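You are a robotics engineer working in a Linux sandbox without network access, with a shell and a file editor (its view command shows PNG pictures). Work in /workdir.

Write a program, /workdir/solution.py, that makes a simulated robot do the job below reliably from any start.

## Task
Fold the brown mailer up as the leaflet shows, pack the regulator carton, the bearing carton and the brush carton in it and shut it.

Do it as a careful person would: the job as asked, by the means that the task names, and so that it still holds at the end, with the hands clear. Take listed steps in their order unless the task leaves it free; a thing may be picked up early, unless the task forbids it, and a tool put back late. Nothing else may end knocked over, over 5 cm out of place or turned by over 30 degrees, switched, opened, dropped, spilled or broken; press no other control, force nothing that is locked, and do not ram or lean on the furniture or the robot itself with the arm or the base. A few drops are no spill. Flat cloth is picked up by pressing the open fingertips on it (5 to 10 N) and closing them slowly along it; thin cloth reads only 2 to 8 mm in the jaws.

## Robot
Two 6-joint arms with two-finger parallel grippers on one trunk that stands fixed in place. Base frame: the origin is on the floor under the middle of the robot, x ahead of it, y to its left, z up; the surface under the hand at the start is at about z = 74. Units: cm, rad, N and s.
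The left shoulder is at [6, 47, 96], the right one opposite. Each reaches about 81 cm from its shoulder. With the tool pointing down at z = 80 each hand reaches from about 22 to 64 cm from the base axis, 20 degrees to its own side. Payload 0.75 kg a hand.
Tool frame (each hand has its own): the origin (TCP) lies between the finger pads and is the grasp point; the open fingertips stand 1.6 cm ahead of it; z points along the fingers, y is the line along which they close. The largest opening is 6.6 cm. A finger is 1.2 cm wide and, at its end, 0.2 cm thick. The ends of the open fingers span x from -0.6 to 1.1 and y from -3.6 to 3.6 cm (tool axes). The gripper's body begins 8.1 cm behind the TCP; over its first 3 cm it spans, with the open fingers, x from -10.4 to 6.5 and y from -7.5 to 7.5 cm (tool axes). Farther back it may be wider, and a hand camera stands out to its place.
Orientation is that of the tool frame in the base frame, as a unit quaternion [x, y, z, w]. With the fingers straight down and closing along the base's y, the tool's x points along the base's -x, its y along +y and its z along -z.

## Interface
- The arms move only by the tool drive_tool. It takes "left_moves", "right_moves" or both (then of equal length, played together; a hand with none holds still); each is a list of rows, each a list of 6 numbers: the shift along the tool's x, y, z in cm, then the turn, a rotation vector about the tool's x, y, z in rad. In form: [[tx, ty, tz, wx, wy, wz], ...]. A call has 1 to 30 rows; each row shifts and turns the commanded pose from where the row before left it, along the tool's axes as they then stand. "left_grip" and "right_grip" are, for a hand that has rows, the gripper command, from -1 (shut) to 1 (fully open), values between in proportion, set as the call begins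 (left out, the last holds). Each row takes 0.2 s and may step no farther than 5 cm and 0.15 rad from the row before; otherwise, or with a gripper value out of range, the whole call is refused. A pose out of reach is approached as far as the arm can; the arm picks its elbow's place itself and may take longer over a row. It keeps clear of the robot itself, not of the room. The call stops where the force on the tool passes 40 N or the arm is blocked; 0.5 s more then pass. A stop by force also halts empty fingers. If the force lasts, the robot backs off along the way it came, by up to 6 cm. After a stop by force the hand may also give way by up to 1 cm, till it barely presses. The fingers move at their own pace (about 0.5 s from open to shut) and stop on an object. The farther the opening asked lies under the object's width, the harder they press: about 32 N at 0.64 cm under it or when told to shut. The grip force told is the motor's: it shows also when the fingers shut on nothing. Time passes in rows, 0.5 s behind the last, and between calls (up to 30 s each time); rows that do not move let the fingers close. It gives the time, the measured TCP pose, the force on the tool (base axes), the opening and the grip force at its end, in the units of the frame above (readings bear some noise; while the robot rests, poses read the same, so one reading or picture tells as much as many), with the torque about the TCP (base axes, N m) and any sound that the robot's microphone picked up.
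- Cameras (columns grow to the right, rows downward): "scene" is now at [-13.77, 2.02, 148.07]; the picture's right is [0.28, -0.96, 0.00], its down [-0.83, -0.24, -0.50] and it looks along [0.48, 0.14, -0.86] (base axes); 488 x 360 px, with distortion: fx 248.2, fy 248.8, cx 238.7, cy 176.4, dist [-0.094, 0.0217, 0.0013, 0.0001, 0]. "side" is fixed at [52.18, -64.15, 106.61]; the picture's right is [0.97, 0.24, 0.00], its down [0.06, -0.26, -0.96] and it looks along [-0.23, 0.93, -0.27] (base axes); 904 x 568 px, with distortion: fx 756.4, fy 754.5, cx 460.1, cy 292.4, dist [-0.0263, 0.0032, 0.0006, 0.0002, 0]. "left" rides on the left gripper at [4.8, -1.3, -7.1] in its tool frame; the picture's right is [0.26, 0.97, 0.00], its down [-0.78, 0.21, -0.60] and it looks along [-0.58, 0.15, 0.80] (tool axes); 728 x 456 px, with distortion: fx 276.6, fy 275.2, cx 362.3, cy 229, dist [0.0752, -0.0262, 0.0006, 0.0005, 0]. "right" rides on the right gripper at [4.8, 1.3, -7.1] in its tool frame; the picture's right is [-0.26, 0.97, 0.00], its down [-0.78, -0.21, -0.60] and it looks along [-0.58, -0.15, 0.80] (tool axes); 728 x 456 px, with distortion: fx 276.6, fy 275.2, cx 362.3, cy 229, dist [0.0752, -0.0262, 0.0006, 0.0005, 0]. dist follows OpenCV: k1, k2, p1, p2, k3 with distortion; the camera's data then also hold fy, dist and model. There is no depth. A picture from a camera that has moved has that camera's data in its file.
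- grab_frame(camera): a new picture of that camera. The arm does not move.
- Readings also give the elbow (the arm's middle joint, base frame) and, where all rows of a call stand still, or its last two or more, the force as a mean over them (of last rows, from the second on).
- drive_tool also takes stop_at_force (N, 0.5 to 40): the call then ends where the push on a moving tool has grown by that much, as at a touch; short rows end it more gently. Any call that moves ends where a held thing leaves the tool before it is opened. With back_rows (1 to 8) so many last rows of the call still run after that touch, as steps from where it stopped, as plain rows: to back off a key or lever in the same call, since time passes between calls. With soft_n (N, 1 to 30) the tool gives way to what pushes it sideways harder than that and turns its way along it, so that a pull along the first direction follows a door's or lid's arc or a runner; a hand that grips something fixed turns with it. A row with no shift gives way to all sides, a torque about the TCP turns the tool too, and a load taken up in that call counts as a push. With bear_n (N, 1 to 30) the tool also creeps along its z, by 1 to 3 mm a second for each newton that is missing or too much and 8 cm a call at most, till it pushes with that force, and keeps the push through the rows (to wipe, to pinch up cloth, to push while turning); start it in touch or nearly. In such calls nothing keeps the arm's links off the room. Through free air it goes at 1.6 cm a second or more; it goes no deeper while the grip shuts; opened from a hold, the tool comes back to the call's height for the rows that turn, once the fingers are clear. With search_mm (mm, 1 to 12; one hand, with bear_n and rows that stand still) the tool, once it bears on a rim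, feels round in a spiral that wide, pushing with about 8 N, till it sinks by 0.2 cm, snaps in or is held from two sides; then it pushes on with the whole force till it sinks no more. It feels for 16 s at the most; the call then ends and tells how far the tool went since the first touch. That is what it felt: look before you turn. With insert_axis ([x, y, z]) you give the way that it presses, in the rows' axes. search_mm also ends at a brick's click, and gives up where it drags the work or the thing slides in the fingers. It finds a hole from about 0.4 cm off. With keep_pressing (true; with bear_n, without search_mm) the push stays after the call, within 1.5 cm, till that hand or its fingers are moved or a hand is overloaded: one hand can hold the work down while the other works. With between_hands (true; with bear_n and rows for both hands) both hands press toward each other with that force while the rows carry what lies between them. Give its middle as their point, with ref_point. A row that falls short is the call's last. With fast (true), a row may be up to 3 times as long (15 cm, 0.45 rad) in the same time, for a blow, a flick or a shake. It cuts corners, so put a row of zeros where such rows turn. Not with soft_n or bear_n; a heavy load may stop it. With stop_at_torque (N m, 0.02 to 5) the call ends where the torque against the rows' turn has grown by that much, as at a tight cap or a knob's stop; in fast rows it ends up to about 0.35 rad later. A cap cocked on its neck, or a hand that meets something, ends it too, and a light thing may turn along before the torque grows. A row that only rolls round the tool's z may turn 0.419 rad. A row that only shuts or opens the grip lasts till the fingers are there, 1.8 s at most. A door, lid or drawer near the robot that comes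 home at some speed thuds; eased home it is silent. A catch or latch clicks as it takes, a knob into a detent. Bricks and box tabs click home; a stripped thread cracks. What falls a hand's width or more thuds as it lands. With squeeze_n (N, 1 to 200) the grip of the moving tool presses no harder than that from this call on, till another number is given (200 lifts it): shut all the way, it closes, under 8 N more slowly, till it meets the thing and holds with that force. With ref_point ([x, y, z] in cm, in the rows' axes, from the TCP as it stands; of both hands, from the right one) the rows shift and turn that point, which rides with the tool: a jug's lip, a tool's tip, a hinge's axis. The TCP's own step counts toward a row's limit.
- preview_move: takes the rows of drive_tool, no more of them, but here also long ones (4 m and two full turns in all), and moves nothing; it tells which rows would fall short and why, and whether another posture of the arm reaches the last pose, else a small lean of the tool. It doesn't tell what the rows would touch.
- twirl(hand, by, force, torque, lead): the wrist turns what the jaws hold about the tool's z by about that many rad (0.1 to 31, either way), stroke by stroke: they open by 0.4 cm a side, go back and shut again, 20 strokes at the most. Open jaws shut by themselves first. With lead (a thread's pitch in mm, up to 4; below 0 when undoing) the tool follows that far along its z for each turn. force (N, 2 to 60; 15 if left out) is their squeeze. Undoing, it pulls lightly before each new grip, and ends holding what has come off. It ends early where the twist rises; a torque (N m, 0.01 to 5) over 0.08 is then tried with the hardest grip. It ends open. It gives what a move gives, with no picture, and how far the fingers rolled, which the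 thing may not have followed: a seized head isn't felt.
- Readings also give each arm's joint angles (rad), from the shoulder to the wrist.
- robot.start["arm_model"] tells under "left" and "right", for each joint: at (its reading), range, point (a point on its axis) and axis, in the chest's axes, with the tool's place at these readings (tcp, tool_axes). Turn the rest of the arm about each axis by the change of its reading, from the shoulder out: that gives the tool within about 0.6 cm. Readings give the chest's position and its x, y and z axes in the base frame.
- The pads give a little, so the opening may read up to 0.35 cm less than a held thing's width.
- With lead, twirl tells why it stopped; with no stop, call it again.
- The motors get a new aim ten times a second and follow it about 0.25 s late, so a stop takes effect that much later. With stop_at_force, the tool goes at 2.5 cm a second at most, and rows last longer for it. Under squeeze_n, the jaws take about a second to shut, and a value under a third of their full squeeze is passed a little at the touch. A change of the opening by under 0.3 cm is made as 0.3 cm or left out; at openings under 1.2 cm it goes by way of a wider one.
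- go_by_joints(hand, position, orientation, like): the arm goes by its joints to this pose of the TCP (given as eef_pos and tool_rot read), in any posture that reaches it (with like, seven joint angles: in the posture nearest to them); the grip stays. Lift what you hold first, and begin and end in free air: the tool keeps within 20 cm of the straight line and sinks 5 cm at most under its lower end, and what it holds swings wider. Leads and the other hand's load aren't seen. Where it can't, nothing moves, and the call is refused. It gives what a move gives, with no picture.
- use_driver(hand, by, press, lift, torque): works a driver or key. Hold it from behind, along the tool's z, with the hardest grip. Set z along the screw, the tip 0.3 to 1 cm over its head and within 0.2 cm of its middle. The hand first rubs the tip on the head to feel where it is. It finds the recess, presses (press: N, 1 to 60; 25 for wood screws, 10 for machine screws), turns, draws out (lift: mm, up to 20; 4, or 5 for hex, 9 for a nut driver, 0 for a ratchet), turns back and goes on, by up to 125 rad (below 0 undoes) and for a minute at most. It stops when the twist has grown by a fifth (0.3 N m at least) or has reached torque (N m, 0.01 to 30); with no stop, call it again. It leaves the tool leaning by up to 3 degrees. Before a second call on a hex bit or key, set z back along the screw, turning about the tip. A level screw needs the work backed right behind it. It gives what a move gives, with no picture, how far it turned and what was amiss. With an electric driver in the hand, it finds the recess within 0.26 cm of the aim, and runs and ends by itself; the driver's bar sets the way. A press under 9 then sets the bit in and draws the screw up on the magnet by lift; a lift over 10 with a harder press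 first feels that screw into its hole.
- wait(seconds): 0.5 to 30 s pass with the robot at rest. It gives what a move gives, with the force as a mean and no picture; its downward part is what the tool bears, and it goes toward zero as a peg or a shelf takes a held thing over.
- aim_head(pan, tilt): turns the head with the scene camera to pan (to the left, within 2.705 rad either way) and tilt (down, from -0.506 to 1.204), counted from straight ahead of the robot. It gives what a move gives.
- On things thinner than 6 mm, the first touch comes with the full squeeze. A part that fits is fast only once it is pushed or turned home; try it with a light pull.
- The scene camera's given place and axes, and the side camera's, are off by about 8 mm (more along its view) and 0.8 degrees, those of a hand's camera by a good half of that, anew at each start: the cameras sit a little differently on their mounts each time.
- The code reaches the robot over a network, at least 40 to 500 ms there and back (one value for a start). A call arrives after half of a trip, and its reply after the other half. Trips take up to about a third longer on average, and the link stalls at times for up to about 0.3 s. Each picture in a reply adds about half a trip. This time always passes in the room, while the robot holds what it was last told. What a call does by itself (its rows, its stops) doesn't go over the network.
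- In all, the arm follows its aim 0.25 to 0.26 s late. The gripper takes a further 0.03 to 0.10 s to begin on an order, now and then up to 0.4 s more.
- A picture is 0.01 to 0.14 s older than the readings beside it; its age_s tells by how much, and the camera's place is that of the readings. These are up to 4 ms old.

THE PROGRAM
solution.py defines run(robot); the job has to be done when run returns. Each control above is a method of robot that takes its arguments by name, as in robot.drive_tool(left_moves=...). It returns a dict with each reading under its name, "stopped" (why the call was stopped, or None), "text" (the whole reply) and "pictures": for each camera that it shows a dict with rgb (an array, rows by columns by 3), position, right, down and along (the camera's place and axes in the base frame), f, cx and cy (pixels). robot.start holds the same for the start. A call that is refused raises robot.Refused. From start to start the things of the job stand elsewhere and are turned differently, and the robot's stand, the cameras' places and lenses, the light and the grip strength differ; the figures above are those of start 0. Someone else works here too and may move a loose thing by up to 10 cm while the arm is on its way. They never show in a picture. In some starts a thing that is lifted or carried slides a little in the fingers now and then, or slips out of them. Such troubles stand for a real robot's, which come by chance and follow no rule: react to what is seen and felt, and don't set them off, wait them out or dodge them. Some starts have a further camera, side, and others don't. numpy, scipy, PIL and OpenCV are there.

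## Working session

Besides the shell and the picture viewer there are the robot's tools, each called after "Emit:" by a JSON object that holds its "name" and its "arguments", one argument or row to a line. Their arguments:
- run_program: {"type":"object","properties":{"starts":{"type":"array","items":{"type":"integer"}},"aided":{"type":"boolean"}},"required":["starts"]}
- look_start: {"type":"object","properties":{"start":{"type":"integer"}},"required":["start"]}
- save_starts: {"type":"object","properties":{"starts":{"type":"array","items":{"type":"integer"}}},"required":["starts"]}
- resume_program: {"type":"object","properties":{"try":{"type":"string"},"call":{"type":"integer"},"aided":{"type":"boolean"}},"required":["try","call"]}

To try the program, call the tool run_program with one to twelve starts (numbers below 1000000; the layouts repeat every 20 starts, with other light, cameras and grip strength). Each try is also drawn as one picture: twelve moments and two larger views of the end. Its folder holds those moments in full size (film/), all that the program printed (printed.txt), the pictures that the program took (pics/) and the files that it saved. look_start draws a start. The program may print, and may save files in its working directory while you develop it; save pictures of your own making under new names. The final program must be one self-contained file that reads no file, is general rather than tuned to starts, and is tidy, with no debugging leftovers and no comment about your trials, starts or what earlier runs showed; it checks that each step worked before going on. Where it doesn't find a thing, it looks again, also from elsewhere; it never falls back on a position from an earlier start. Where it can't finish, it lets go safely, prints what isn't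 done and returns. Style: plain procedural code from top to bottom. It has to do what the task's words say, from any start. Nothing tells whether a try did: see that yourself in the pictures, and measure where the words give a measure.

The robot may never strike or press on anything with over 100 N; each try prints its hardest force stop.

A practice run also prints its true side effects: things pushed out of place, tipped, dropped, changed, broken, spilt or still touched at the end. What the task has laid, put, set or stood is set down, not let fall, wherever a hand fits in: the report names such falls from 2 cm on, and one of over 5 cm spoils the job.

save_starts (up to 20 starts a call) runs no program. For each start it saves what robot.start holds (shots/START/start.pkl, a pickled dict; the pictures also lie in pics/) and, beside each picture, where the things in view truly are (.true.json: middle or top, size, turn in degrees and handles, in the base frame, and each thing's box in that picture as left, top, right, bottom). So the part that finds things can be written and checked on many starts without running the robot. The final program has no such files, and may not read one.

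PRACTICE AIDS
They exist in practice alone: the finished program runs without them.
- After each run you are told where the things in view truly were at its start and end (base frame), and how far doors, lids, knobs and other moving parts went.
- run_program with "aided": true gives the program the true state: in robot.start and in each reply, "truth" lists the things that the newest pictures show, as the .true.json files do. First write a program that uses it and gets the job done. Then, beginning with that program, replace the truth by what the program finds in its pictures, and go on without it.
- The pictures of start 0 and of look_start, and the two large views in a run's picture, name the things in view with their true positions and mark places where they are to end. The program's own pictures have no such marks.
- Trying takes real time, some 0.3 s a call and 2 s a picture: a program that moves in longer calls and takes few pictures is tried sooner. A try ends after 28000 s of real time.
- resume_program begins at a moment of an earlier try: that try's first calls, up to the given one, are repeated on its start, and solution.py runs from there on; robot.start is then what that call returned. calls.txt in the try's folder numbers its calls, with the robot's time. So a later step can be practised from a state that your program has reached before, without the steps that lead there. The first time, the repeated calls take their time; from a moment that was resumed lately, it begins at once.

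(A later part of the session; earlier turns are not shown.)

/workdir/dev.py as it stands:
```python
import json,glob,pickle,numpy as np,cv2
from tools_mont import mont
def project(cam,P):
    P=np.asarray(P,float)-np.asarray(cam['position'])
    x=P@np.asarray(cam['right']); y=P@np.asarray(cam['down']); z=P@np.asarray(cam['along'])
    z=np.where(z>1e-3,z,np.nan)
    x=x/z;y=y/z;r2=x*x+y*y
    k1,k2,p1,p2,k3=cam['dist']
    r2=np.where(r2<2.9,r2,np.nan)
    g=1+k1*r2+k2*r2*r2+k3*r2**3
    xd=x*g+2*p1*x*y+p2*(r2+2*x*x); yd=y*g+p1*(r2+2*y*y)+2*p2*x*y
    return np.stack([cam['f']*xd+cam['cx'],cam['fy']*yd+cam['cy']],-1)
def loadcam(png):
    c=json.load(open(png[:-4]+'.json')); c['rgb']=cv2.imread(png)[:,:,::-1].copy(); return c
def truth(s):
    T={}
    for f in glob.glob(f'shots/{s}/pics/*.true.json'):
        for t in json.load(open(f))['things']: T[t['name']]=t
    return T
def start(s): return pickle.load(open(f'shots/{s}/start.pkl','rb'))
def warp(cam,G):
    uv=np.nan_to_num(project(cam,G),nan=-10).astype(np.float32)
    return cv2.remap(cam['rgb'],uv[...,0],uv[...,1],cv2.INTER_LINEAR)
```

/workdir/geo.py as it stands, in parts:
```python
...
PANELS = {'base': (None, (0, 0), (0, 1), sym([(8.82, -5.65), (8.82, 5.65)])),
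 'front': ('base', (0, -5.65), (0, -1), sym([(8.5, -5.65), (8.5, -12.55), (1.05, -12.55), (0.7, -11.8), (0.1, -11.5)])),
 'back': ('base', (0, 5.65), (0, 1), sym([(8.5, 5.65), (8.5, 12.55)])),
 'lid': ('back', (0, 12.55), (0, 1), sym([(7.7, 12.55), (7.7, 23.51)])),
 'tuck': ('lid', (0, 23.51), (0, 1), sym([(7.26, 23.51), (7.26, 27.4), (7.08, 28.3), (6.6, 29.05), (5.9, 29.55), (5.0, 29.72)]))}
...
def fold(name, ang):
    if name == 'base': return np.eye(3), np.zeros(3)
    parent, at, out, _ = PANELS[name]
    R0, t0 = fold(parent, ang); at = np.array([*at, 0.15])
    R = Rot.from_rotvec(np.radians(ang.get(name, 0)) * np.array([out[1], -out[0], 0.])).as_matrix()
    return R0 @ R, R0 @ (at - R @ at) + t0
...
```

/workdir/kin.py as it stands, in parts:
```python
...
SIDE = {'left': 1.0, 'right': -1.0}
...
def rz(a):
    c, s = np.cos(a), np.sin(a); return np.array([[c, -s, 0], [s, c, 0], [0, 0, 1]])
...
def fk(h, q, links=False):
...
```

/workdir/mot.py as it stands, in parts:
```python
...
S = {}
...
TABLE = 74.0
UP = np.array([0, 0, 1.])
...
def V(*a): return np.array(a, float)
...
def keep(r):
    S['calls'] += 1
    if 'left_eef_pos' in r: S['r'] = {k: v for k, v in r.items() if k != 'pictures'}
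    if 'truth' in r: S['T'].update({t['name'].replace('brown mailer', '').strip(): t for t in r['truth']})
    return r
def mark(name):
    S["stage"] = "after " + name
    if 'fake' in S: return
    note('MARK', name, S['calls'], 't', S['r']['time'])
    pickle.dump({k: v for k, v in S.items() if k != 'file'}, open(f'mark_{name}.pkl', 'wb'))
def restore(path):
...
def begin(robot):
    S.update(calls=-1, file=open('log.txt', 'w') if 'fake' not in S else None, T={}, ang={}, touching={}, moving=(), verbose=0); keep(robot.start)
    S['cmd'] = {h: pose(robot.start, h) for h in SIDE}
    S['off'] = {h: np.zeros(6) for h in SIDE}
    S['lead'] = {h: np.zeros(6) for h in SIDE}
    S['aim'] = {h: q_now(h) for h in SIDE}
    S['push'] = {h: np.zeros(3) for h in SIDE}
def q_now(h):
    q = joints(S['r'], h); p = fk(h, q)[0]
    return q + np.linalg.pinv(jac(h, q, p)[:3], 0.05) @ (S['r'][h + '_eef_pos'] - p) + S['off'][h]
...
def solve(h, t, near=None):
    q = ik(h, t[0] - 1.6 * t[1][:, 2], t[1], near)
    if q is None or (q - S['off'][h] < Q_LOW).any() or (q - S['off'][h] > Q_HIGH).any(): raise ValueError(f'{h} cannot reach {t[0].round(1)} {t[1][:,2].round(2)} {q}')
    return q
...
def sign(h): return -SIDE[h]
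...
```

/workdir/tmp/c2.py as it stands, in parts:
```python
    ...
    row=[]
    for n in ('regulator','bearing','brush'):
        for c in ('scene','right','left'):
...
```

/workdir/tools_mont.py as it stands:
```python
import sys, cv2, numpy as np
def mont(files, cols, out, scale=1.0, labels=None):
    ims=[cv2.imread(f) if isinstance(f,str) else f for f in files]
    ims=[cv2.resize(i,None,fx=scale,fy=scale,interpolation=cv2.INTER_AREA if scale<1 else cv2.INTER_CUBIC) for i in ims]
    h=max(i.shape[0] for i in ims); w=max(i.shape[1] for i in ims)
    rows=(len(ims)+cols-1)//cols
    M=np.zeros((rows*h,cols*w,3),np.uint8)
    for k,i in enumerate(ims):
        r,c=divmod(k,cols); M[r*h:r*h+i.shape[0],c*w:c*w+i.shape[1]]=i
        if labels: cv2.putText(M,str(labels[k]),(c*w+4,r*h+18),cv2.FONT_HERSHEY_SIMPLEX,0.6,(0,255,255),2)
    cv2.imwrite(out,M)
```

View /workdir/tmp/a.png

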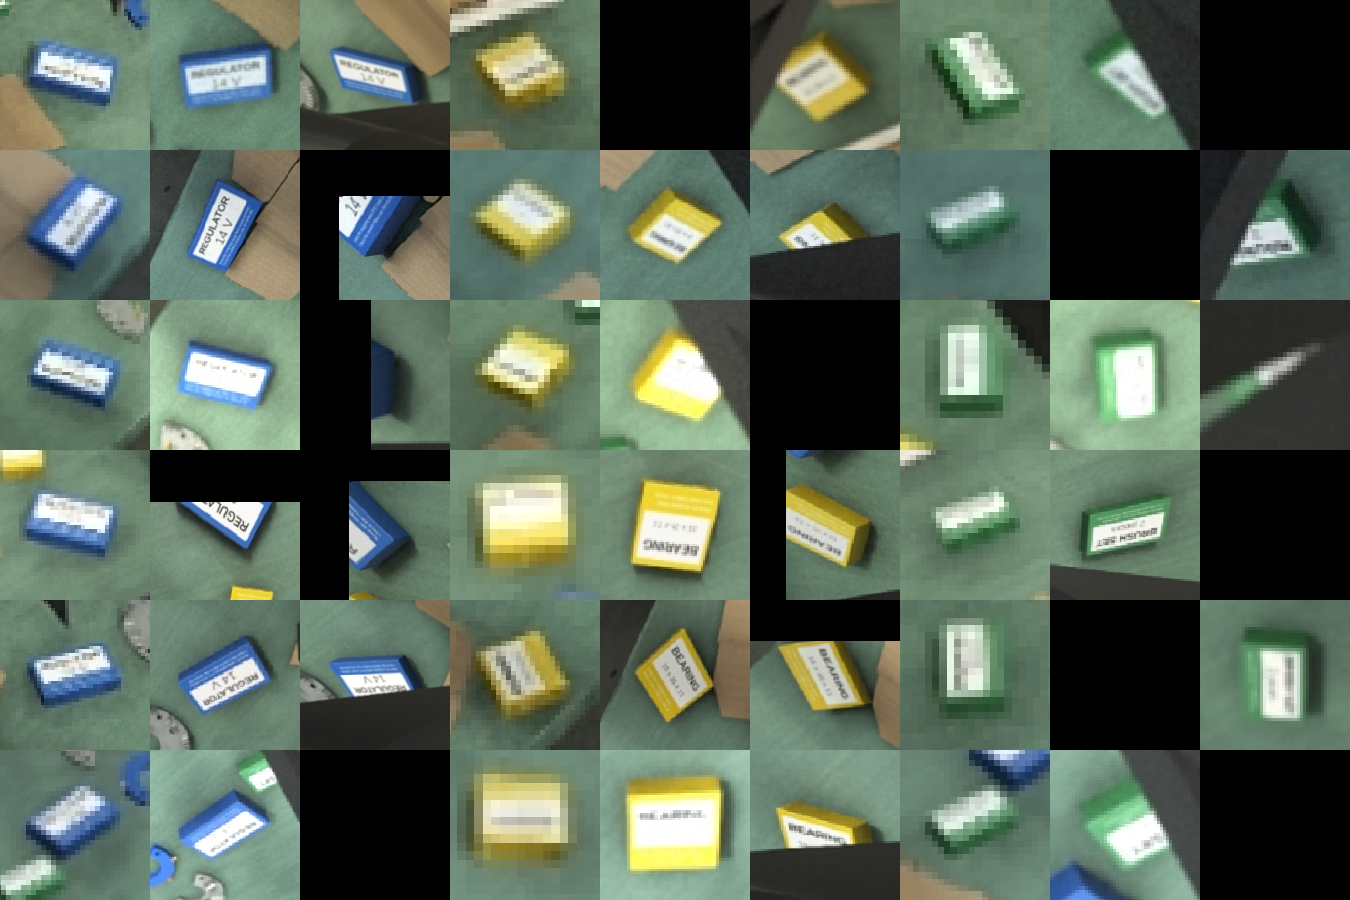

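```bash
cd /workdir && cat > vis.py <<'E'
import cv2
from scipy.ndimage import map_coordinates
from scipy.optimize import minimize
from mot import *
from geo import *
CARTONS = {'regulator': (8.5, 5.2, 2.0), 'bearing': (4.6, 4.6, 1.7), 'brush': (6.2, 3.6, 1.6)}
MOUNT = [0.35] * 3 + [0.009] * 3
JOINT = [0.015, 0.02, 0.02, 0.04, 0.04, 0.05]
SLOT = {'left': slice(3, 15), 'right': slice(15, 27), 'scene': slice(27, 33)}
def begin_vision():
    S['fix'] = np.zeros(33); S['cov'] = np.diag(V(3, 3, 0.1, *(JOINT + MOUNT) * 2, *[0.9] * 3, *[0.015] * 3) ** 2)
def colours(pic):
    f = cv2.GaussianBlur(pic['rgb'].astype(np.float32), (0, 0), 0.7) + 4
    a, b, g = np.log(f[..., 0] / f[..., 1]), np.log(f[..., 1] / f[..., 2]), f[..., 1]
    like = (abs(a + 0.23) < 0.14) & (abs(b - 0.15) < 0.16) & (g > 70)
    a0, b0, g0 = [np.median(c[like]) if like.sum() > 300 else d for c, d in ((a, -0.23), (b, 0.15), (g, 130))]
    a, b, lit = a - a0, b - b0, g > 0.36 * g0
    return {'edge': f[..., 0] - np.exp(a0 + 0.185) * g,
            'bench': lit & (abs(a) < 0.12) & (abs(b) < 0.11),
            'card': lit & (a > 0.27) & (a < 0.6) & (b > 0.02) & (b < 0.36),
            'label': (g > 1.25 * g0) & (a > 0.08) & (a < 0.3) & (b < 0.02) & (b > -0.3),
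            'regulator': (b < -0.3) & (a < 0.1) & (f[..., 2] > 0.45 * g0),
            'bearing': lit & (b > 0.42) & (a > 0.1),
            'brush': (g > 0.3 * g0) & (a < -0.14) & (b > -0.02)}
def lens(name, pic, fix=None):
    fix = S['fix'][SLOT[name]] if fix is None else fix
    centre, axes = pic['position'], np.column_stack([pic['right'], pic['down'], pic['along']]); R = axes
    if name in SIDE:
        p0, R0 = fk(name, pic['q']); p, R = fk(name, pic['q'] + fix[:6])
        centre, axes = p + R @ R0.T @ (centre - p0), R @ R0.T @ axes
    centre, axes = centre + R @ fix[-6:-3], Rot.from_rotvec(R @ fix[-3:]).as_matrix() @ axes
    k1, k2, p1, p2, k3 = pic['dist']
    def project(P):
        Q = (P - centre) @ axes; z = np.maximum(Q[..., 2], 0.5); x, y = Q[..., 0] / z, Q[..., 1] / z
        r = np.minimum(x * x + y * y, 2.9); g = 1 + r * (k1 + r * (k2 + r * k3)); near = r < 2.9
        x, y = x * g + near * (2 * p1 * x * y + p2 * (r + 2 * x * x)), y * g + near * (p1 * (r + 2 * y * y) + 2 * p2 * x * y)
        return np.stack([pic['f'] * x + pic['cx'], pic['fy'] * y + pic['cy']], -1)
    return project, centre
def sample(image, px, outside=0.0):
    return map_coordinates(image.astype(np.float32), [px[..., 1], px[..., 0]], order=1, cval=outside)
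def rim(name):
    P = np.array(PANELS[name][3], float); D = np.roll(P, -1, 0) - P; L = np.linalg.norm(D, axis=1)
    turn = np.sign((P[:, 0] * D[:, 1] - P[:, 1] * D[:, 0]).sum())
    rows = [(*(p + d * t), 0.15, *(d / n * turn), 0, min(t, 1 - t) * n > 0.25) for p, d, n in zip(P, D, L) if n > 0 for t in np.arange(0, 1, 1 / np.ceil(n / 0.5))]
    rows = np.array(rows); return rows[:, :3], rows[:, 3:6], rows[:, 6] > 0
RIMS = {name: rim(name) for name in PANELS}
def placed(name, box, ang):
    R, t = fold(name, ang); B = rz(box[2]); return B @ R, B @ t + V(box[0], box[1], TABLE)
def outline(project, centre, box, ang, shape, skip=()):
    mask = np.zeros(shape, np.uint8); parts = []
    for name, (P, T, use) in RIMS.items():
        R, t = placed(name, box, ang); W = P @ R.T + t; N = R[:, 2]
        cv2.fillPoly(mask, [(project(W) * 4).round().astype(np.int32)], 1, shift=2)
        facing = np.sign((centre - W) @ N); out = np.cross(T, UP)
        lift = 0.15 * facing * (((centre - W) * (out @ R.T)).sum(1) < 0)
        W = W + lift[:, None] * N; px = project(W); along = project(W + 0.1 * T @ R.T) - px
        n = along[:, ::-1] * (1, -1); n /= np.linalg.norm(n, axis=1)[:, None] + 1e-9
        n *= np.sign(((project(W + 0.1 * out @ R.T) - px) * n).sum(1))[:, None]
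        if name not in skip: parts.append((np.full(use.sum(), name), (P + lift[:, None] * UP)[use], px[use], n[use]))
    names, P, px, n = (np.concatenate(c) for c in zip(*parts))
    free = (sample(mask, px + 3 * n, 1) < 0.3) & (sample(mask, px + 6 * n, 1) < 0.3) & (sample(mask, px - 3 * n) > 0.7)
    return names[free], P[free], px[free], n[free]
def edges(col, px, n, reach):
    s = np.arange(-reach - 3, reach + 3.1, 0.5); X = px[:, None] + n[:, None] * s[:, None]
    c = sample(col['edge'], X); inner, outer = sample(col['card'], X) > 0.5, sample(col['bench'], X) > 0.5
    g = (c[:, 4:-8] - c[:, 8:-4]) * (inner[:, :-12] & outer[:, 12:])
    j = (g * (1 - 0.4 * abs(s[6:-6]) / reach)).argmax(1); i = np.arange(len(j)); g = c[:, 4:-8] - c[:, 8:-4]
    good = inner[i, j] & outer[i, j + 12] & (g[i, j] > 5) & (j > 0) & (j < g.shape[1] - 1); j = np.clip(j, 1, g.shape[1] - 2)
    bend = np.minimum(g[i, j - 1] - 2 * g[i, j] + g[i, j + 1], -1e-3)
    return good, s[6:-6][j] + np.clip(0.25 * (g[i, j - 1] - g[i, j + 1]) / bend, -1, 1)
def locate(name, pic, loose={}, learn=False, skip=()):
    col = colours(pic); keys = list(loose); own = np.arange(33)[SLOT[name]]
    start = np.r_[S['box'], S['fix'][3:], np.zeros(6), [S['ang'].get(k, 0) for k in keys]]; x = start.copy()
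    wobble = ([0.05] * 3 + [0.003] * 3) if name in SIDE else ([0.05] * 3 + [0.0003] * 3)
    prior = np.diag(np.r_[np.zeros(33), wobble, list(loose.values())] ** 2); prior[:33, :33] = S['cov']; weight = np.linalg.inv(prior)
    def model(x):
        fix = x[own].copy(); fix[-6:] += x[33:39]
        return *lens(name, pic, fix), x[:3], {**S['ang'], **dict(zip(keys, x[39:]))}
    def pixels(x, names, P):
        project, _, box, ang = model(x); W = np.zeros_like(P)
        for k in set(names):
            R, t = placed(k, box, ang); W[names == k] = P[names == k] @ R.T + t
        return project(W)
    for reach in (36, 28, 20, 12, 8, 5, 3, 3) if name in SIDE else (8, 6, 4, 3, 2, 2):
        names, P, px, n = outline(*model(x), col['card'].shape, skip); good, miss = edges(col, px, n, reach)
        if good.sum() < 12: return None
        names, P, px, n, miss = names[good], P[good], px[good], n[good], miss[good]; J = np.zeros((len(P), len(x)))
        for i in (0, 1, 2, *own, *range(33, len(x))):
            J[:, i] = ((pixels(x + 1e-4 * np.eye(len(x))[i], names, P) - px) * n).sum(1) / 1e-4
        step = np.zeros(len(x)); scale = max(0.8, reach / 5)
        for k in range(6):
            w = 0.3 / scale ** 2 / (1 + ((miss - J @ step) / (scale * max(1, 3 - k))) ** 2); H = J.T @ (J * w[:, None]) + weight
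            step = np.linalg.solve(H, J.T @ (w * miss) + weight @ (start - x))
        x += step
    fits = abs(miss - J @ step) < 1.5; cov = np.linalg.inv(H)
    S['seen'] = (model(x), px, n, miss, names)
    if fits.sum() < 20: return None
    S['box'] = x[:3]
    if learn:
        S['fix'], S['cov'] = x[:33], cov[:33, :33]
        for h in SIDE:
            off = x[SLOT[h]][:6]; S['aim'][h] = S['aim'][h] + off - S['off'][h]; S['off'][h] = off
    else: S['cov'][:3, :3] = cov[:3, :3]
    return {'points': int(fits.sum()), 'share': fits.sum() / len(good), **{k: x[39 + i] for i, k in enumerate(keys) if cov[39 + i, 39 + i] < (loose[k] / 3) ** 2}}
def unsure(shift=0.6, turn=0.04):
    S['cov'][:3] = 0; S['cov'][:, :3] = 0; S['cov'][:3, :3] = np.diag(V(shift, shift, turn) ** 2)
GRID = np.stack([*np.meshgrid(np.arange(-5, 95, 0.5), np.arange(-65, 85, 0.5), indexing='ij'), np.full((200, 300), TABLE)], -1)
def plan_view(name, pic, image, height=0):
    return sample(image, lens(name, pic)[0](GRID + height * UP))
def find_blank(name, pic):
    col = colours(pic); view = plan_view(name, pic, col['card']) - plan_view(name, pic, col['bench']); best = (0, None)
    view = cv2.copyMakeBorder(view, 66, 66, 66, 66, cv2.BORDER_CONSTANT)
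    for yaw in np.radians(np.arange(-180, 180, 3)):
        shape = np.zeros((133, 133), np.uint8)
        for n in PANELS: cv2.fillPoly(shape, [((corners(n, {}) @ rz(yaw).T)[:, 1::-1] * 8 + 264).round().astype(np.int32)], 1, shift=2)
        score = cv2.matchTemplate(view, (2.0 * shape - cv2.dilate(shape, np.ones((9, 9)))).astype(np.float32), cv2.TM_CCORR) / shape.sum()
        i = np.unravel_index(score.argmax(), score.shape)
        if score[i] > best[0]: best = (score[i], V(*GRID[i][:2], yaw))
    return best
def cuboid(kind, spot, base=0):
    corners = np.array([(a, b, c) for a in (-0.5, 0.5) for b in (-0.5, 0.5) for c in (0, 1)]) * CARTONS[kind]
    return corners @ rz(spot[2]).T + V(spot[0], spot[1], TABLE + base)
def find_carton(name, pic, kind, near=None, within=14):
    col = colours(pic); project = lens(name, pic)[0]; a, b, c = CARTONS[kind]
    body, label = [cv2.blur(plan_view(name, pic, col[k], c), (9, 9)) for k in (kind, 'label')]
    clear = cv2.blur(plan_view(name, pic, col['label'] | col['card'], c), (25, 25))
    hint = np.sqrt(body * label) * (clear < 0.6)
    if near is not None: hint *= np.linalg.norm(GRID[..., :2] - near[:2], axis=-1) < within
    if hint.max() < 0.08: return None
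    guess = GRID[np.unravel_index(hint.argmax(), hint.shape)]
    span = project(np.array([guess + V(u, v, z) for u in (-7, 7) for v in (-7, 7) for z in (0, c)]))
    low, high = np.maximum(span.min(0), 0).astype(int), np.minimum(span.max(0), pic['rgb'].shape[1::-1]).astype(int)
    k = max(1, int(np.sqrt(np.prod(high - low) / 6000))); rows, cols = np.mgrid[low[1]:high[1]:k, low[0]:high[0]:k].reshape(2, -1)
    vote = (1.0 * col[kind] + 0.8 * col['label'] - col['bench'] - col['card'] - sum(col[o] for o in CARTONS if o != kind) - 0.05)[rows, cols]; px = np.c_[cols, rows]
    def inside(spot):
        hull = cv2.convexHull(project(cuboid(kind, spot)).astype(np.float32))[:, 0]; d = np.roll(hull, -1, 0) - hull
        n = d[:, ::-1] * (1, -1) / (np.linalg.norm(d, axis=1)[:, None] + 1e-6)
        return np.clip(0.5 - (px @ n.T - (hull * n).sum(1)).max(1) / (1.5 * k), 0, 1)
    tries = [minimize(lambda s: -vote @ inside(s), s, method='Nelder-Mead', options={'initial_simplex': s + np.vstack([np.zeros(3), np.diag([1, 1, 0.3])]), 'xatol': 0.01, 'fatol': 0.5}) for s in [V(*guess[:2], t) for t in np.arange(0, np.pi, np.pi / 4)]]
    best = min(tries, key=lambda t: t.fun)
    area = cv2.contourArea(cv2.convexHull(project(cuboid(kind, best.x)).astype(np.float32))) / k ** 2
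    return best.x, -best.fun / area
def picture(name):
    return {**S['pics'][name], 'q': q_now(name) - S['off'][name] if name in SIDE else None}
def overlay(pic, tag=''):
    (project, centre, box, ang), px, n, miss, names = S['seen']; im = pic['rgb'][:, :, ::-1].copy()
    for k, (P, T, use) in RIMS.items():
        R, t = placed(k, box, ang); cv2.polylines(im, [(project(P @ R.T + t) * 4).round().astype(np.int32)], True, (255, 255, 0), 1, cv2.LINE_AA, 2)
    for p, m in zip(px + n * miss[:, None], miss): cv2.circle(im, tuple((p * 4).round().astype(int).tolist()), 5, (0, 0, 255) if abs(m) > 1.5 else (0, 255, 255), -1, cv2.LINE_AA, 2)
    cv2.putText(im, tag, (5, 20), 0, 0.6, (255, 255, 255), 2); return im
E
cat > tmp/v1.py <<'E'
import sys,time; sys.path.insert(0,'/workdir')
from vis import *
from dev import start,truth
np.set_printoptions(linewidth=200,suppress=True,precision=2)
ims=[]
for s in range(20):
    st=start(s); T=truth(s); m=T['brown mailer']; S.clear(); S['fake']=1
    class R: start=st
    begin(R); begin_vision(); S['pics']=st['pictures']; t0=time.time()
    sc,box=find_blank('scene',picture('scene')); S['box']=box; tb=V(*m['centre'][:2],np.radians(m['yaw'])); o=[f"{s} {sc:.2f} {(box-tb)*[1,1,57]}"]
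    for c in ('scene','left','right'):
        r=locate(c,picture(c),learn=True); o.append(f"{c[0]} {r and (r['points'],round(float(r['share']),2))} {(S['box']-tb)*[1,1,57]}")
        if s in (0,6,10) and r: ims.append(cv2.resize(overlay(picture(c)),(600,380)))
    o.append(f'{time.time()-t0:.1f}s'); print(*o)
    o=['     ']
    for k in CARTONS:
        t=T[k+' carton']
        for c in ('scene','right'):
            f=find_carton(c,picture(c),k); per=90 if k=='bearing' else 180
            o.append(f"{k[:3]}/{c[0]} "+('none' if f is None else f"{f[1]:.2f} {f[0][:2]-t['centre'][:2]} {(np.degrees(f[0][2])-t['yaw']+per/2)%per-per/2:.0f}"))
    print(*o,f'{time.time()-t0:.1f}s')
cv2.imwrite('tmp/a.png',np.vstack([np.hstack(ims[i:i+3]) for i in range(0,len(ims)//3*3,3)]))
E
python tmp/v1.py
```

```text
0 0.96 [0.1 1.4 0. ] s (182, 0.61) [0.49 0.88 0.49] l (170, 0.9) [ 0.14 -0.22  0.55] r (99, 0.76) [0.08 0.13 0.44] 0.6s
      reg/s 0.81 [0.2  0.42] 3 reg/r 0.85 [0.28 0.48] 1 bea/s 0.32 [-0.4   0.39] -0 bea/r none bru/s 0.22 [-0.29  0.45] -0 bru/r 0.15 [-0.2   0.67] 5 1.2s
1 0.90 [ 2.1   0.4  -0.99] s (174, 0.58) [ 1.46  0.33 -0.03] l (121, 0.74) [-0.09 -0.05  0.13] r (63, 0.46) [-0.12  0.38 -0.23] 0.5s
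      reg/s 0.69 [-0.35  0.34] -0 reg/r 0.83 [0.07 0.47] 1 bea/s 0.44 [-0.43  0.57] 1 bea/r 0.59 [-0.16  0.46] 0 bru/s 0.31 [-0.54  0.3 ] 4 bru/r none 1.3s
2 1.15 [ 0.2 -0.9  0. ] s (252, 0.84) [-0.68 -1.01  0.33] l (186, 0.85) [-0.36  0.16  0.79] r (66, 0.51) [-0.18 -0.    1.04] 0.6s
      reg/s 0.79 [0.2  0.15] -1 reg/r 0.80 [0.35 0.23] -0 bea/s 0.42 [-0.15 -0.15] -5 bea/r none bru/s 0.22 [0.03 0.17] -1 bru/r 0.41 [-0.07  0.28] 4 1.2s
3 1.08 [1.1 1.2 0. ] s (199, 0.66) [0.4  0.56 0.38] l (163, 0.84) [0.83 0.43 0.17] r (43, 0.32) [ 0.27  0.18 -0.27] 0.5s
      reg/s 0.79 [0.34 0.11] -2 reg/r 0.81 [0.41 0.16] -0 bea/s 0.37 [0.14 0.12] 1 bea/r 0.60 [0.3  0.07] 0 bru/s 0.32 [0.   0.05] 4 bru/r none 1.1s
4 1.05 [-0.5  -0.1   0.99] s (194, 0.65) [ 0.38 -0.12  0.54] l (153, 0.76) [-0.44 -0.37  0.61] r (57, 0.4) [-0.36 -0.13  0.62] 0.5s
      reg/s 0.61 [-0.37 -0.14] -0 reg/r 0.82 [-0.3  -0.04] 1 bea/s 0.19 [-0.59 -0.03] -2 bea/r none bru/s 0.07 [-0.97 -0.14] -6 bru/r 0.40 [-0.39 -0.01] -0 1.2s
5 0.89 [ 1.3   0.8  -0.99] s (167, 0.55) [-0.31 -0.   -0.51] l (153, 0.91) [-0.42  0.21 -0.26] r (96, 0.69) [-0.26  0.6  -0.25] 0.5s
      reg/s 0.80 [-0.4   0.17] -0 reg/r 0.81 [-0.36  0.51] -1 bea/s 0.43 [-0.61  0.17] 4 bea/r 0.54 [-0.26  0.31] 0 bru/s -0.01 [-0.89 -0.03] 1 bru/r 0.49 [-0.29  0.22] -2 1.2s
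6 0.89 [1.3 0.1 0. ] s (186, 0.61) [0.15 0.12 0.47] l (97, 0.94) [0.29 0.06 0.3 ] r (64, 0.65) [ 0.2  -0.11  0.32] 0.5s
      reg/s 0.76 [ 0.24 -0.2 ] -1 reg/r 0.80 [0.36 0.18] 1 bea/s 0.23 [ 0.31 -0.02] 4 bea/r 0.63 [0.29 0.11] 0 bru/s 0.19 [0.15 0.02] 2 bru/r 0.12 [-0.06  0.11] 0 1.3s
7 0.10 [ 9.8  20.   -4.97] s (34, 0.11) [ 9.4  19.   -1.95] l None [ 9.4  19.   -1.95] r None [ 9.4  19.   -1.95] 0.4s
      reg/s none reg/r none bea/s none bea/r none bru/s none bru/r none 0.4s
8 1.02 [-0.6  0.   0. ] s (208, 0.69) [-0.97 -0.05  0.11] l (178, 0.86) [-0.34  0.14  0.33] r (96, 0.81) [-0.14 -0.19  0.33] 0.5s
      reg/s 0.80 [ 0.06 -0.15] 3 reg/r 0.84 [ 0.1  -0.02] 0 bea/s 0.50 [-0.56 -0.18] 1 bea/r none bru/s 0.34 [-0.3  -0.17] -2 bru/r none 1.1s
9 0.97 [1.   1.3  1.99] s (190, 0.63) [-0.02  1.28  0.86] l (194, 0.89) [0.26 0.84 0.63] r (63, 0.93) [-0.15  0.54  0.29] 0.5s
      reg/s 0.77 [0.15 0.62] -2 reg/r 0.25 [0.56 0.66] 1 bea/s 0.56 [0.12 0.98] 3 bea/r 0.71 [0.35 0.87] 1 bru/s 0.29 [-0.22  0.87] -2 bru/r 0.55 [0.05 0.86] 1 1.7s
10 1.09 [0.  0.7 0. ] s (194, 0.64) [-1.08  0.28  0.9 ] l (183, 0.81) [-0.12 -0.1   0.79] r (49, 0.73) [-0.29 -0.17  0.67] 0.6s
      reg/s 0.76 [-0.31 -0.32] 2 reg/r 0.23 [-0.06 -0.07] 0 bea/s 0.15 [-1.22 -0.11] -8 bea/r none bru/s -0.09 [-0.59  0.02] 2 bru/r 0.61 [-0.14 -0.08] 1 1.4s
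11 1.00 [1.7  0.3  1.99] s (206, 0.69) [0.92 0.39 0.34] l (179, 0.93) [ 0.72 -0.37  0.14] r (92, 0.76) [ 0.28 -0.58 -0.56] 0.5s
      reg/s 0.80 [ 0.11 -0.73] -3 reg/r 0.81 [ 0.08 -0.65] -1 bea/s 0.24 [ 0.02 -0.97] -6 bea/r 0.68 [-0.2 -0.9] -0 bru/s 0.16 [-0.06 -0.93] -4 bru/r none 1.3s
12 1.00 [-0.7 -1.4  0. ] s (208, 0.68) [-1.02 -1.05 -0.03] l (181, 0.89) [-0.34  0.24  0.09] r (83, 0.7) [-0.3  -0.12 -0.01] 0.6s
      reg/s 0.77 [-0.35 -0.2 ] 1 reg/r 0.83 [-0.24 -0.07] 0 bea/s 0.51 [-0.48 -0.28] 2 bea/r 0.65 [-0.14 -0.08] 0 bru/s 0.22 [-0.6  -0.31] -2 bru/r none 1.1s
13 1.13 [ 0.5 -0.8  0. ] s (237, 0.79) [-0.25 -0.99 -0.41] l (232, 0.85) [ 0.34 -0.59 -0.61] r None [ 0.34 -0.59 -0.61] 0.5s
      reg/s 0.83 [ 0.01 -0.6 ] 1 reg/r none bea/s 0.52 [-0.38 -0.84] -3 bea/r 0.72 [-0.19  2.05] -1 bru/s 0.29 [-0.2  -0.63] -4 bru/r 0.65 [0.98 3.  ] -1 1.2s
14 0.98 [ 1.6   0.4  -0.99] s (205, 0.68) [ 1.84  0.43 -0.54] l (187, 0.81) [ 0.82  0.28 -0.4 ] r (86, 0.77) [ 0.48  0.51 -0.6 ] 0.6s
      reg/s 0.78 [0.36 0.72] -2 reg/r 0.80 [0.5 0.5] -1 bea/s 0.20 [0.04 0.31] -5 bea/r none bru/s 0.18 [0.12 0.48] 3 bru/r 0.47 [0.52 0.35] 1 1.4s
15 1.05 [-1.1   0.2  -0.99] s (228, 0.76) [-0.26  0.27 -0.23] l (180, 0.87) [-0.43 -0.26 -0.01] r (33, 0.8) [-0.37 -0.16  0.08] 0.6s
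      reg/s 0.82 [-0.1  -0.31] -0 reg/r 0.57 [ 60.08 -22.87] 83 bea/s 0.53 [-0.55 -0.25] -2 bea/r 0.73 [-0.04  0.09] 1 bru/s 0.15 [-0.7   0.21] 0 bru/r 0.57 [-0.32  0.06] 1 1.2s
16 0.96 [1.9 0.  0. ] s (180, 0.6) [ 0.08 -0.49  0.38] l (170, 0.91) [-0.24 -0.5   0.49] r (75, 0.62) [-0.39 -0.47  0.18] 0.5s
      reg/s 0.78 [-0.38 -0.53] -2 reg/r 0.82 [-0.31 -0.53] -1 bea/s -0.00 [-0.5  -0.54] 3 bea/r none bru/s -0.12 [-0.51 -0.53] -7 bru/r 0.53 [-0.48 -0.44] 1 1.3s
17 0.99 [ 0.3  -0.4  -1.99] s (205, 0.68) [-0.76 -0.71 -1.1 ] l (171, 0.93) [-0.29 -0.03 -1.05] r (115, 0.68) [ 0.   -0.   -0.52] 0.6s
      reg/s 0.77 [-0.3  -0.21] 1 reg/r 0.81 [-0.21 -0.03] 0 bea/s 0.40 [-0.51 -0.33] 3 bea/r none bru/s 0.26 [-0.37 -0.18] -0 bru/r 0.14 [1.13 0.42] -81 1.2s
18 0.97 [0.3  1.7  0.99] s (206, 0.69) [-1.17  0.79 -0.1 ] l (85, 1.0) [-0.98  0.47 -0.4 ] r (103, 0.54) [-1.29  0.73 -0.68] 0.5s
      reg/s 0.79 [-1.75  0.71] 1 reg/r 0.82 [-1.48  0.56] -0 bea/s 0.53 [-1.94  0.49] 6 bea/r 0.65 [-1.59  0.56] 2 bru/s 0.04 [-1.92  0.49] -6 bru/r 0.43 [-1.44  0.45] 0 1.2s
19 1.07 [ 3.2   1.6  -0.99] s (221, 0.74) [ 1.69  0.78 -0.05] l (161, 0.77) [0.28 0.31 0.05] r (76, 0.7) [ 0.11 -0.06 -0.37] 0.5s
      reg/s 0.75 [-0.01 -0.15] -2 reg/r 0.77 [-0.2  -0.24] -1 bea/s 0.18 [0.11 0.23] 4 bea/r 0.68 [0.08 0.06] -0 bru/s 0.17 [-0.24 -0.05] 5 bru/r 0.15 [-0.08 -0.2 ] -0 1.3s
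```

View /workdir/tmp/a.png

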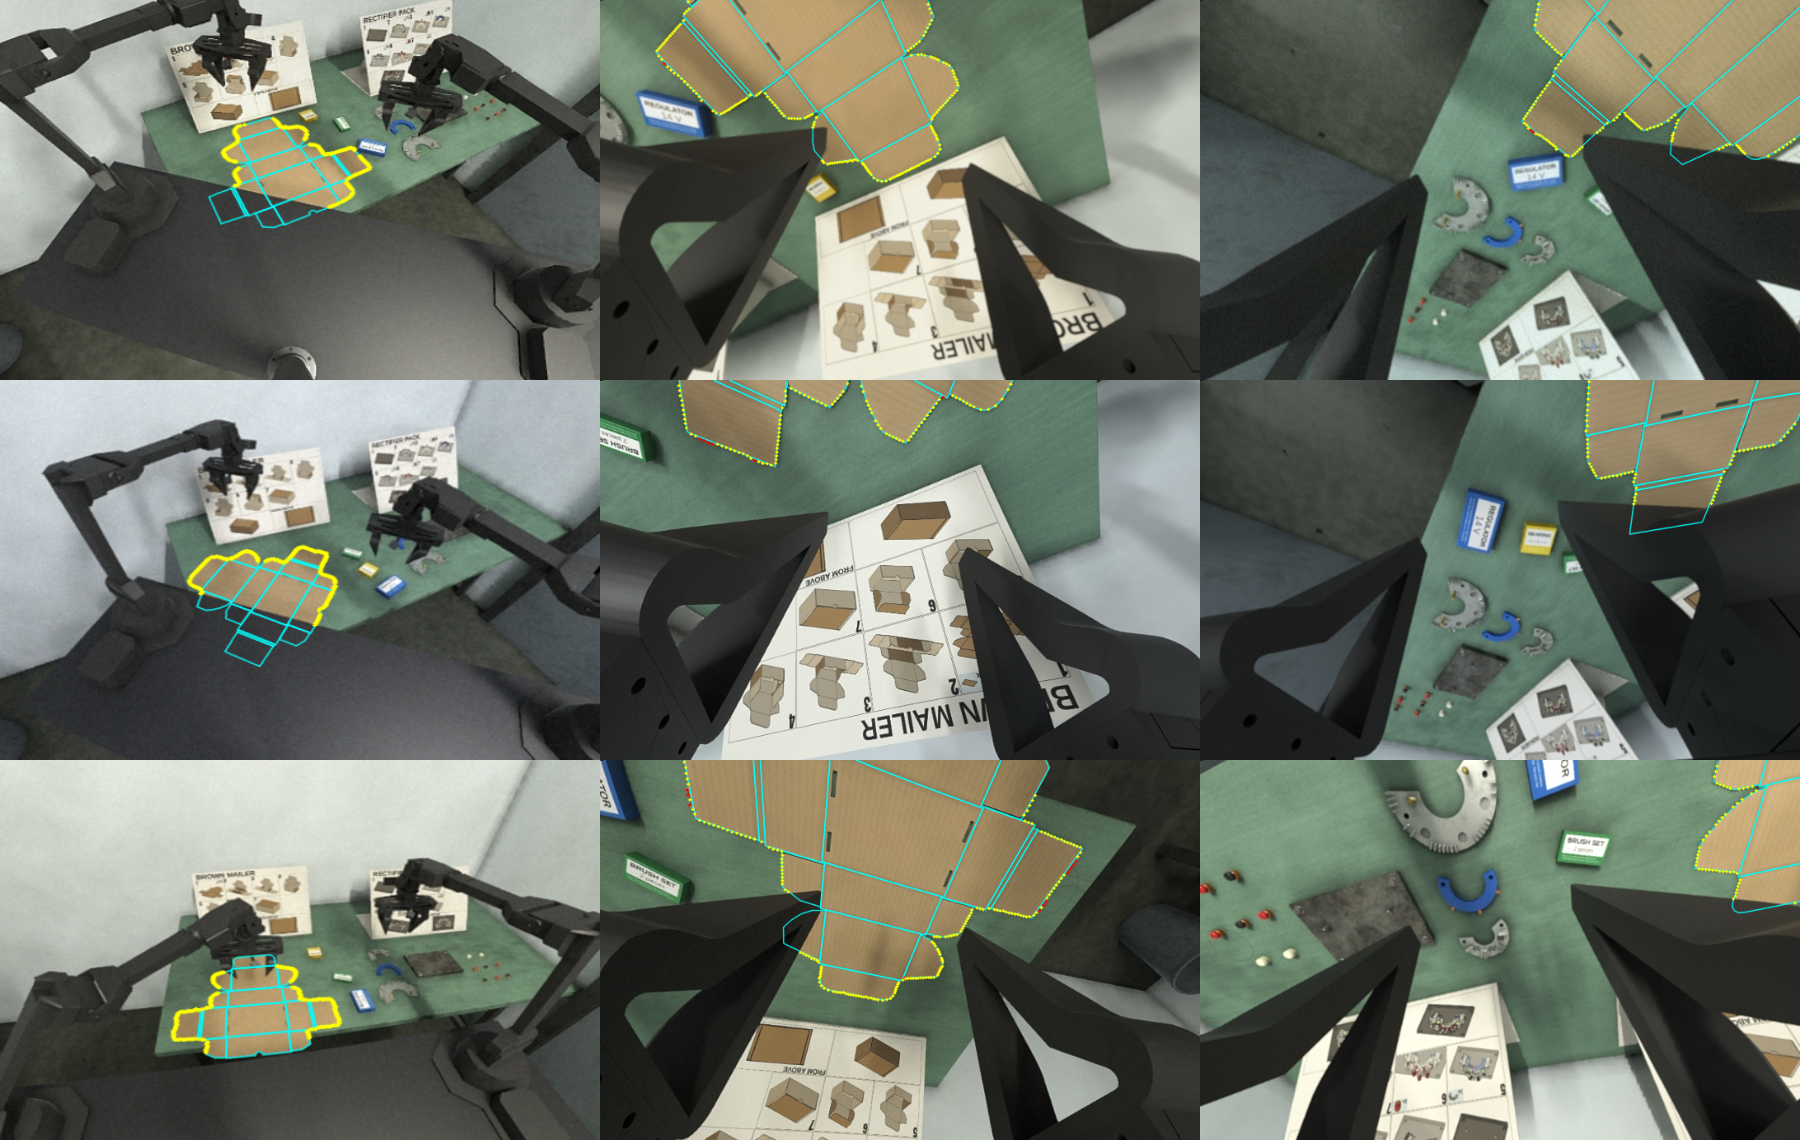

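```bash
cd /workdir && cat > tmp/v2.py <<'E'
import sys,time; sys.path.insert(0,'/workdir')
from vis import *
from dev import start,truth
rows=[]
for s in (7,16,5):
    st=start(s); row=[]
    for c in ('scene','right'):
        pic=st['pictures'][c]; col=colours(pic); im=np.zeros_like(pic['rgb'])
        for k,v in (('bench',(60,90,60)),('card',(200,140,80)),('label',(255,255,255)),('regulator',(0,0,255)),('bearing',(255,255,0)),('brush',(0,255,0))): im[col[k]]=v
        row+=[cv2.resize(x,(450,320),interpolation=cv2.INTER_NEAREST) for x in (pic['rgb'],im)]
    rows.append(np.hstack(row))
cv2.imwrite('tmp/b.png',np.vstack(rows)[:,:,::-1])
E
python tmp/v2.py
```

```text
(no output)
```

View /workdir/tmp/b.png

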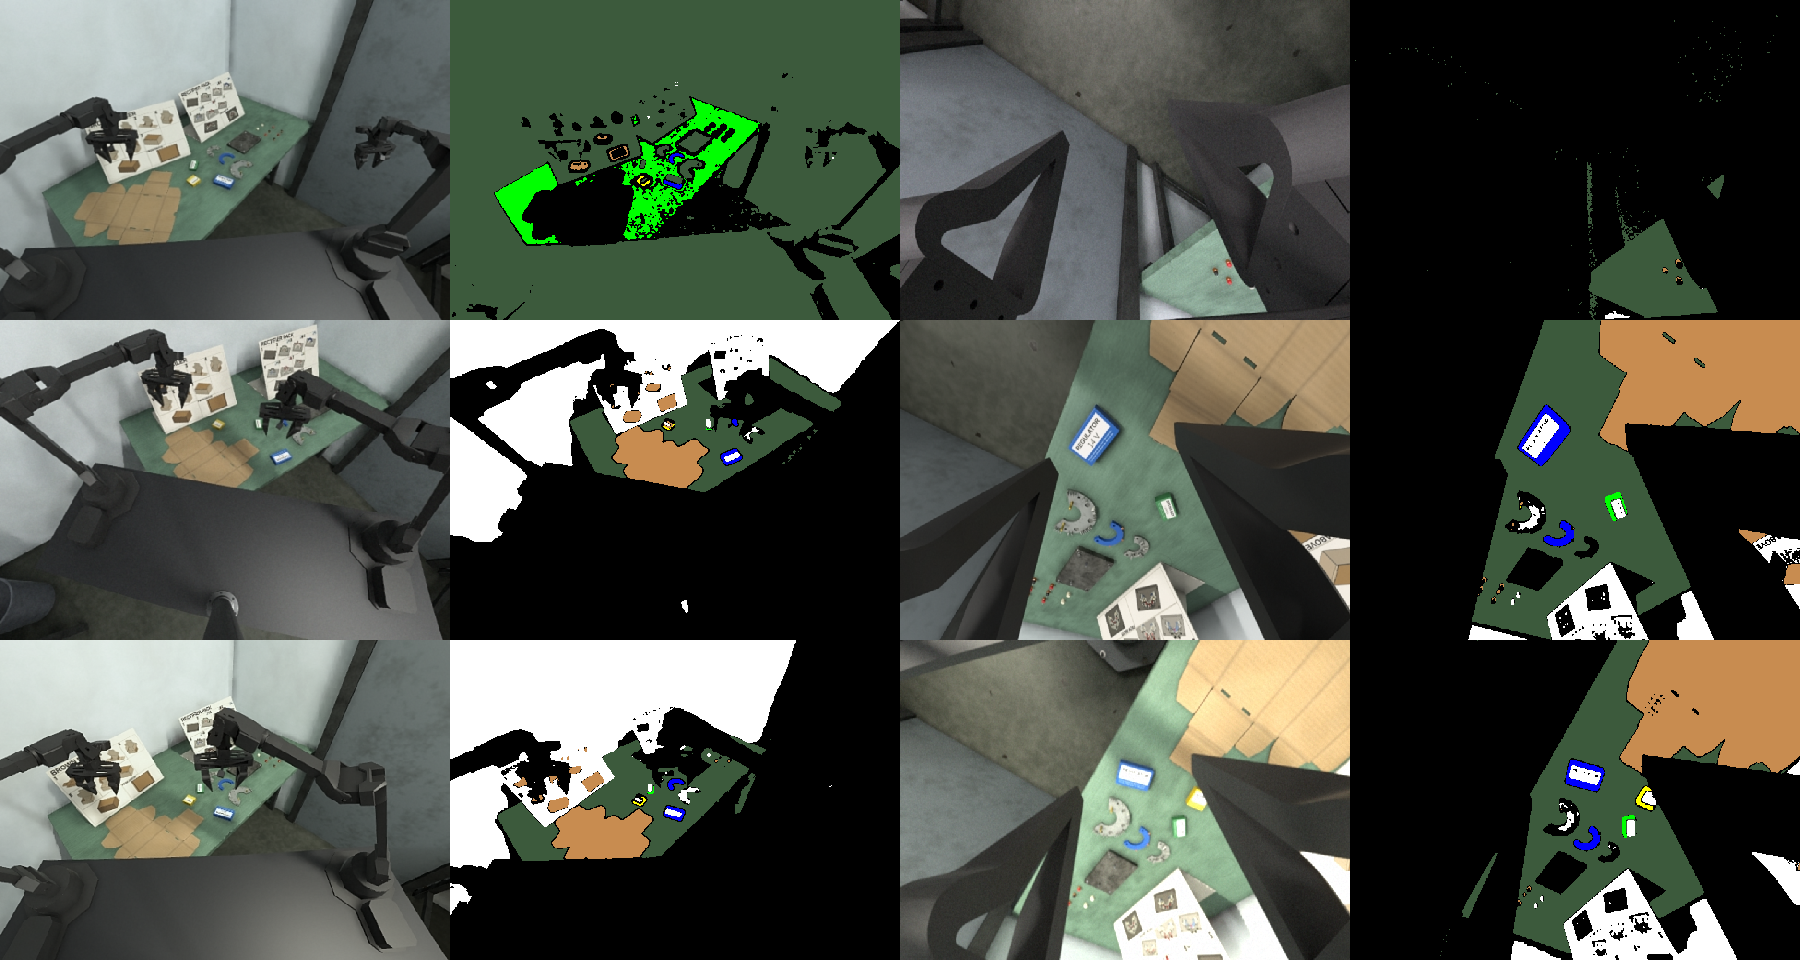

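```bash
cd /workdir && python - <<'E'
import re
s=open('vis.py').read()
s=s.replace("like = (abs(a + 0.23) < 0.14) & (abs(b - 0.15) < 0.16) & (g > 70)","like = (abs(a - b + 0.38) < 0.11) & (abs(a + b + 0.08) < 0.3) & (g > 70)")
open('vis.py','w').write(s)
s=open('mot.py').read()
s=s.replace("    if 'truth' in r:","    S.setdefault('pics', {}).update(r.get('pictures', {}))\n    if 'truth' in r:")
s=s.replace("if k != 'file'}","if k not in ('file', 'seen', 'pics')}")
open('mot.py','w').write(s)
E
python tmp/v1.py | awk 'NR>=13 && NR<=18'; python - <<'E'
import sys; sys.path.insert(0,'/workdir')
from dev import *
for s in range(20):
    st=start(s); print(s,st['left_eef_pos'],st['right_eef_pos'],st['head pan, tilt'],st['pictures']['scene']['position'].round(0),list(st['pictures']))
E
```

```text
6 0.89 [1.3 0.1 0. ] s (186, 0.61) [0.15 0.12 0.47] l (97, 0.94) [0.29 0.06 0.3 ] r (64, 0.65) [ 0.2  -0.11  0.32] 0.5s
      reg/s 0.76 [ 0.25 -0.22] -2 reg/r 0.80 [0.36 0.19] 1 bea/s 0.21 [ 0.31 -0.02] 4 bea/r 0.63 [0.29 0.11] 0 bru/s 0.19 [0.17 0.04] 5 bru/r 0.12 [-0.04  0.11] 0 1.2s
7 1.08 [0.8  1.   0.99] s (220, 0.74) [0.8  0.5  0.52] l (163, 0.87) [-0.26  0.39  0.64] r None [-0.26  0.39  0.64] 0.4s
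      reg/s 0.75 [-0.12  0.47] -1 reg/r none bea/s 0.16 [-0.19  0.54] -2 bea/r none bru/s 0.21 [-0.27  0.34] 3 bru/r none 0.6s
8 1.02 [-0.6  0.   0. ] s (208, 0.69) [-0.96 -0.05  0.11] l (177, 0.86) [-0.34  0.14  0.33] r (95, 0.8) [-0.16 -0.18  0.32] 0.5s
      reg/s 0.80 [ 0.03 -0.15] 2 reg/r 0.82 [ 0.06 -0.02] 0 bea/s 0.50 [-0.54 -0.16] 2 bea/r none bru/s 0.34 [-0.32 -0.16] -2 bru/r none 1.0s
0 [35.16, 27.81, 106.01] [34.15, -8.68, 102.24] [0.284, 1.044] [-14.   2. 148.] ['scene', 'right', 'left', 'side']
1 [34.33, 28.65, 98.06] [28.67, -2.99, 101.32] [0.066, 1.059] [-14.   0. 148.] ['scene', 'right', 'left', 'side']
2 [35.77, 28.44, 106.01] [34.91, -4.45, 99.56] [-0.007, 0.944] [-13.  -0. 149.] ['scene', 'right', 'left', 'side']
3 [35.42, 22.11, 102.74] [32.14, -14.59, 101.65] [-0.068, 0.846] [-12.  -1. 150.] ['scene', 'right', 'left', 'side']
4 [35.95, 21.06, 102.82] [34.84, -4.95, 97.2] [0.031, 1.047] [-14.   0. 148.] ['scene', 'right', 'left', 'side']
5 [32.81, 33.42, 102.93] [28.62, -3.64, 106.91] [-0.066, 0.85] [-12.  -1. 150.] ['scene', 'right', 'left', 'side']
6 [45.17, 39.41, 101.13] [34.97, -4.27, 98.98] [0.339, 0.902] [-13.   3. 149.] ['scene', 'right', 'left', 'side']
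7 [39.59, 27.46, 102.38] [38.14, -63.2, 93.42] [-0.082, 0.766] [-12.  -1. 150.] ['scene', 'right', 'left', 'side']
8 [30.66, 17.69, 106.94] [33.74, -10.02, 102.41] [0.272, 0.853] [-13.   2. 150.] ['scene', 'right', 'left', 'side']
9 [28.73, -1.33, 99.76] [40.65, -38.26, 104.95] [-0.524, 1.1] [-15.  -3. 148.] ['scene', 'right', 'left', 'side']
10 [35.13, 1.1, 98.43] [43.51, -38.58, 101.32] [-0.164, 0.752] [-12.  -1. 150.] ['scene', 'right', 'left', 'side']
11 [35.32, 22.27, 106.47] [33.89, -9.49, 103.31] [0.414, 0.813] [-13.   4. 150.] ['scene', 'right', 'left', 'side']
12 [30.96, 17.08, 105.86] [34.41, -7.61, 101.72] [0.03, 0.846] [-12.   0. 150.] ['scene', 'right', 'left', 'side']
13 [28.36, 5.31, 105.37] [39.03, -34.69, 100.43] [-0.178, 0.808] [-12.  -2. 150.] ['scene', 'right', 'left', 'side']
14 [26.03, 12.68, 107.23] [36.81, -19.57, 100.99] [-0.016, 1.072] [-13.  -0. 147.] ['scene', 'right', 'left', 'side']
15 [35.17, 1.46, 97.57] [40.29, -40.28, 97.28] [-0.042, 1.141] [-14.  -0. 147.] ['scene', 'right', 'left', 'side']
16 [35.33, 28.04, 104.0] [34.29, -7.88, 97.8] [0.202, 1.056] [-14.   1. 148.] ['scene', 'right', 'left', 'side']
17 [32.57, 26.2, 107.57] [28.72, -2.98, 106.67] [-0.051, 1.08] [-14.  -0. 148.] ['scene', 'right', 'left', 'side']
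18 [44.41, 38.04, 105.95] [28.81, -1.77, 105.64] [0.188, 0.937] [-13.   1. 149.] ['scene', 'right', 'left', 'side']
19 [33.87, 9.96, 103.6] [35.29, -22.17, 99.84] [-0.061, 0.991] [-13.  -0. 148.] ['scene', 'right', 'left', 'side']
```

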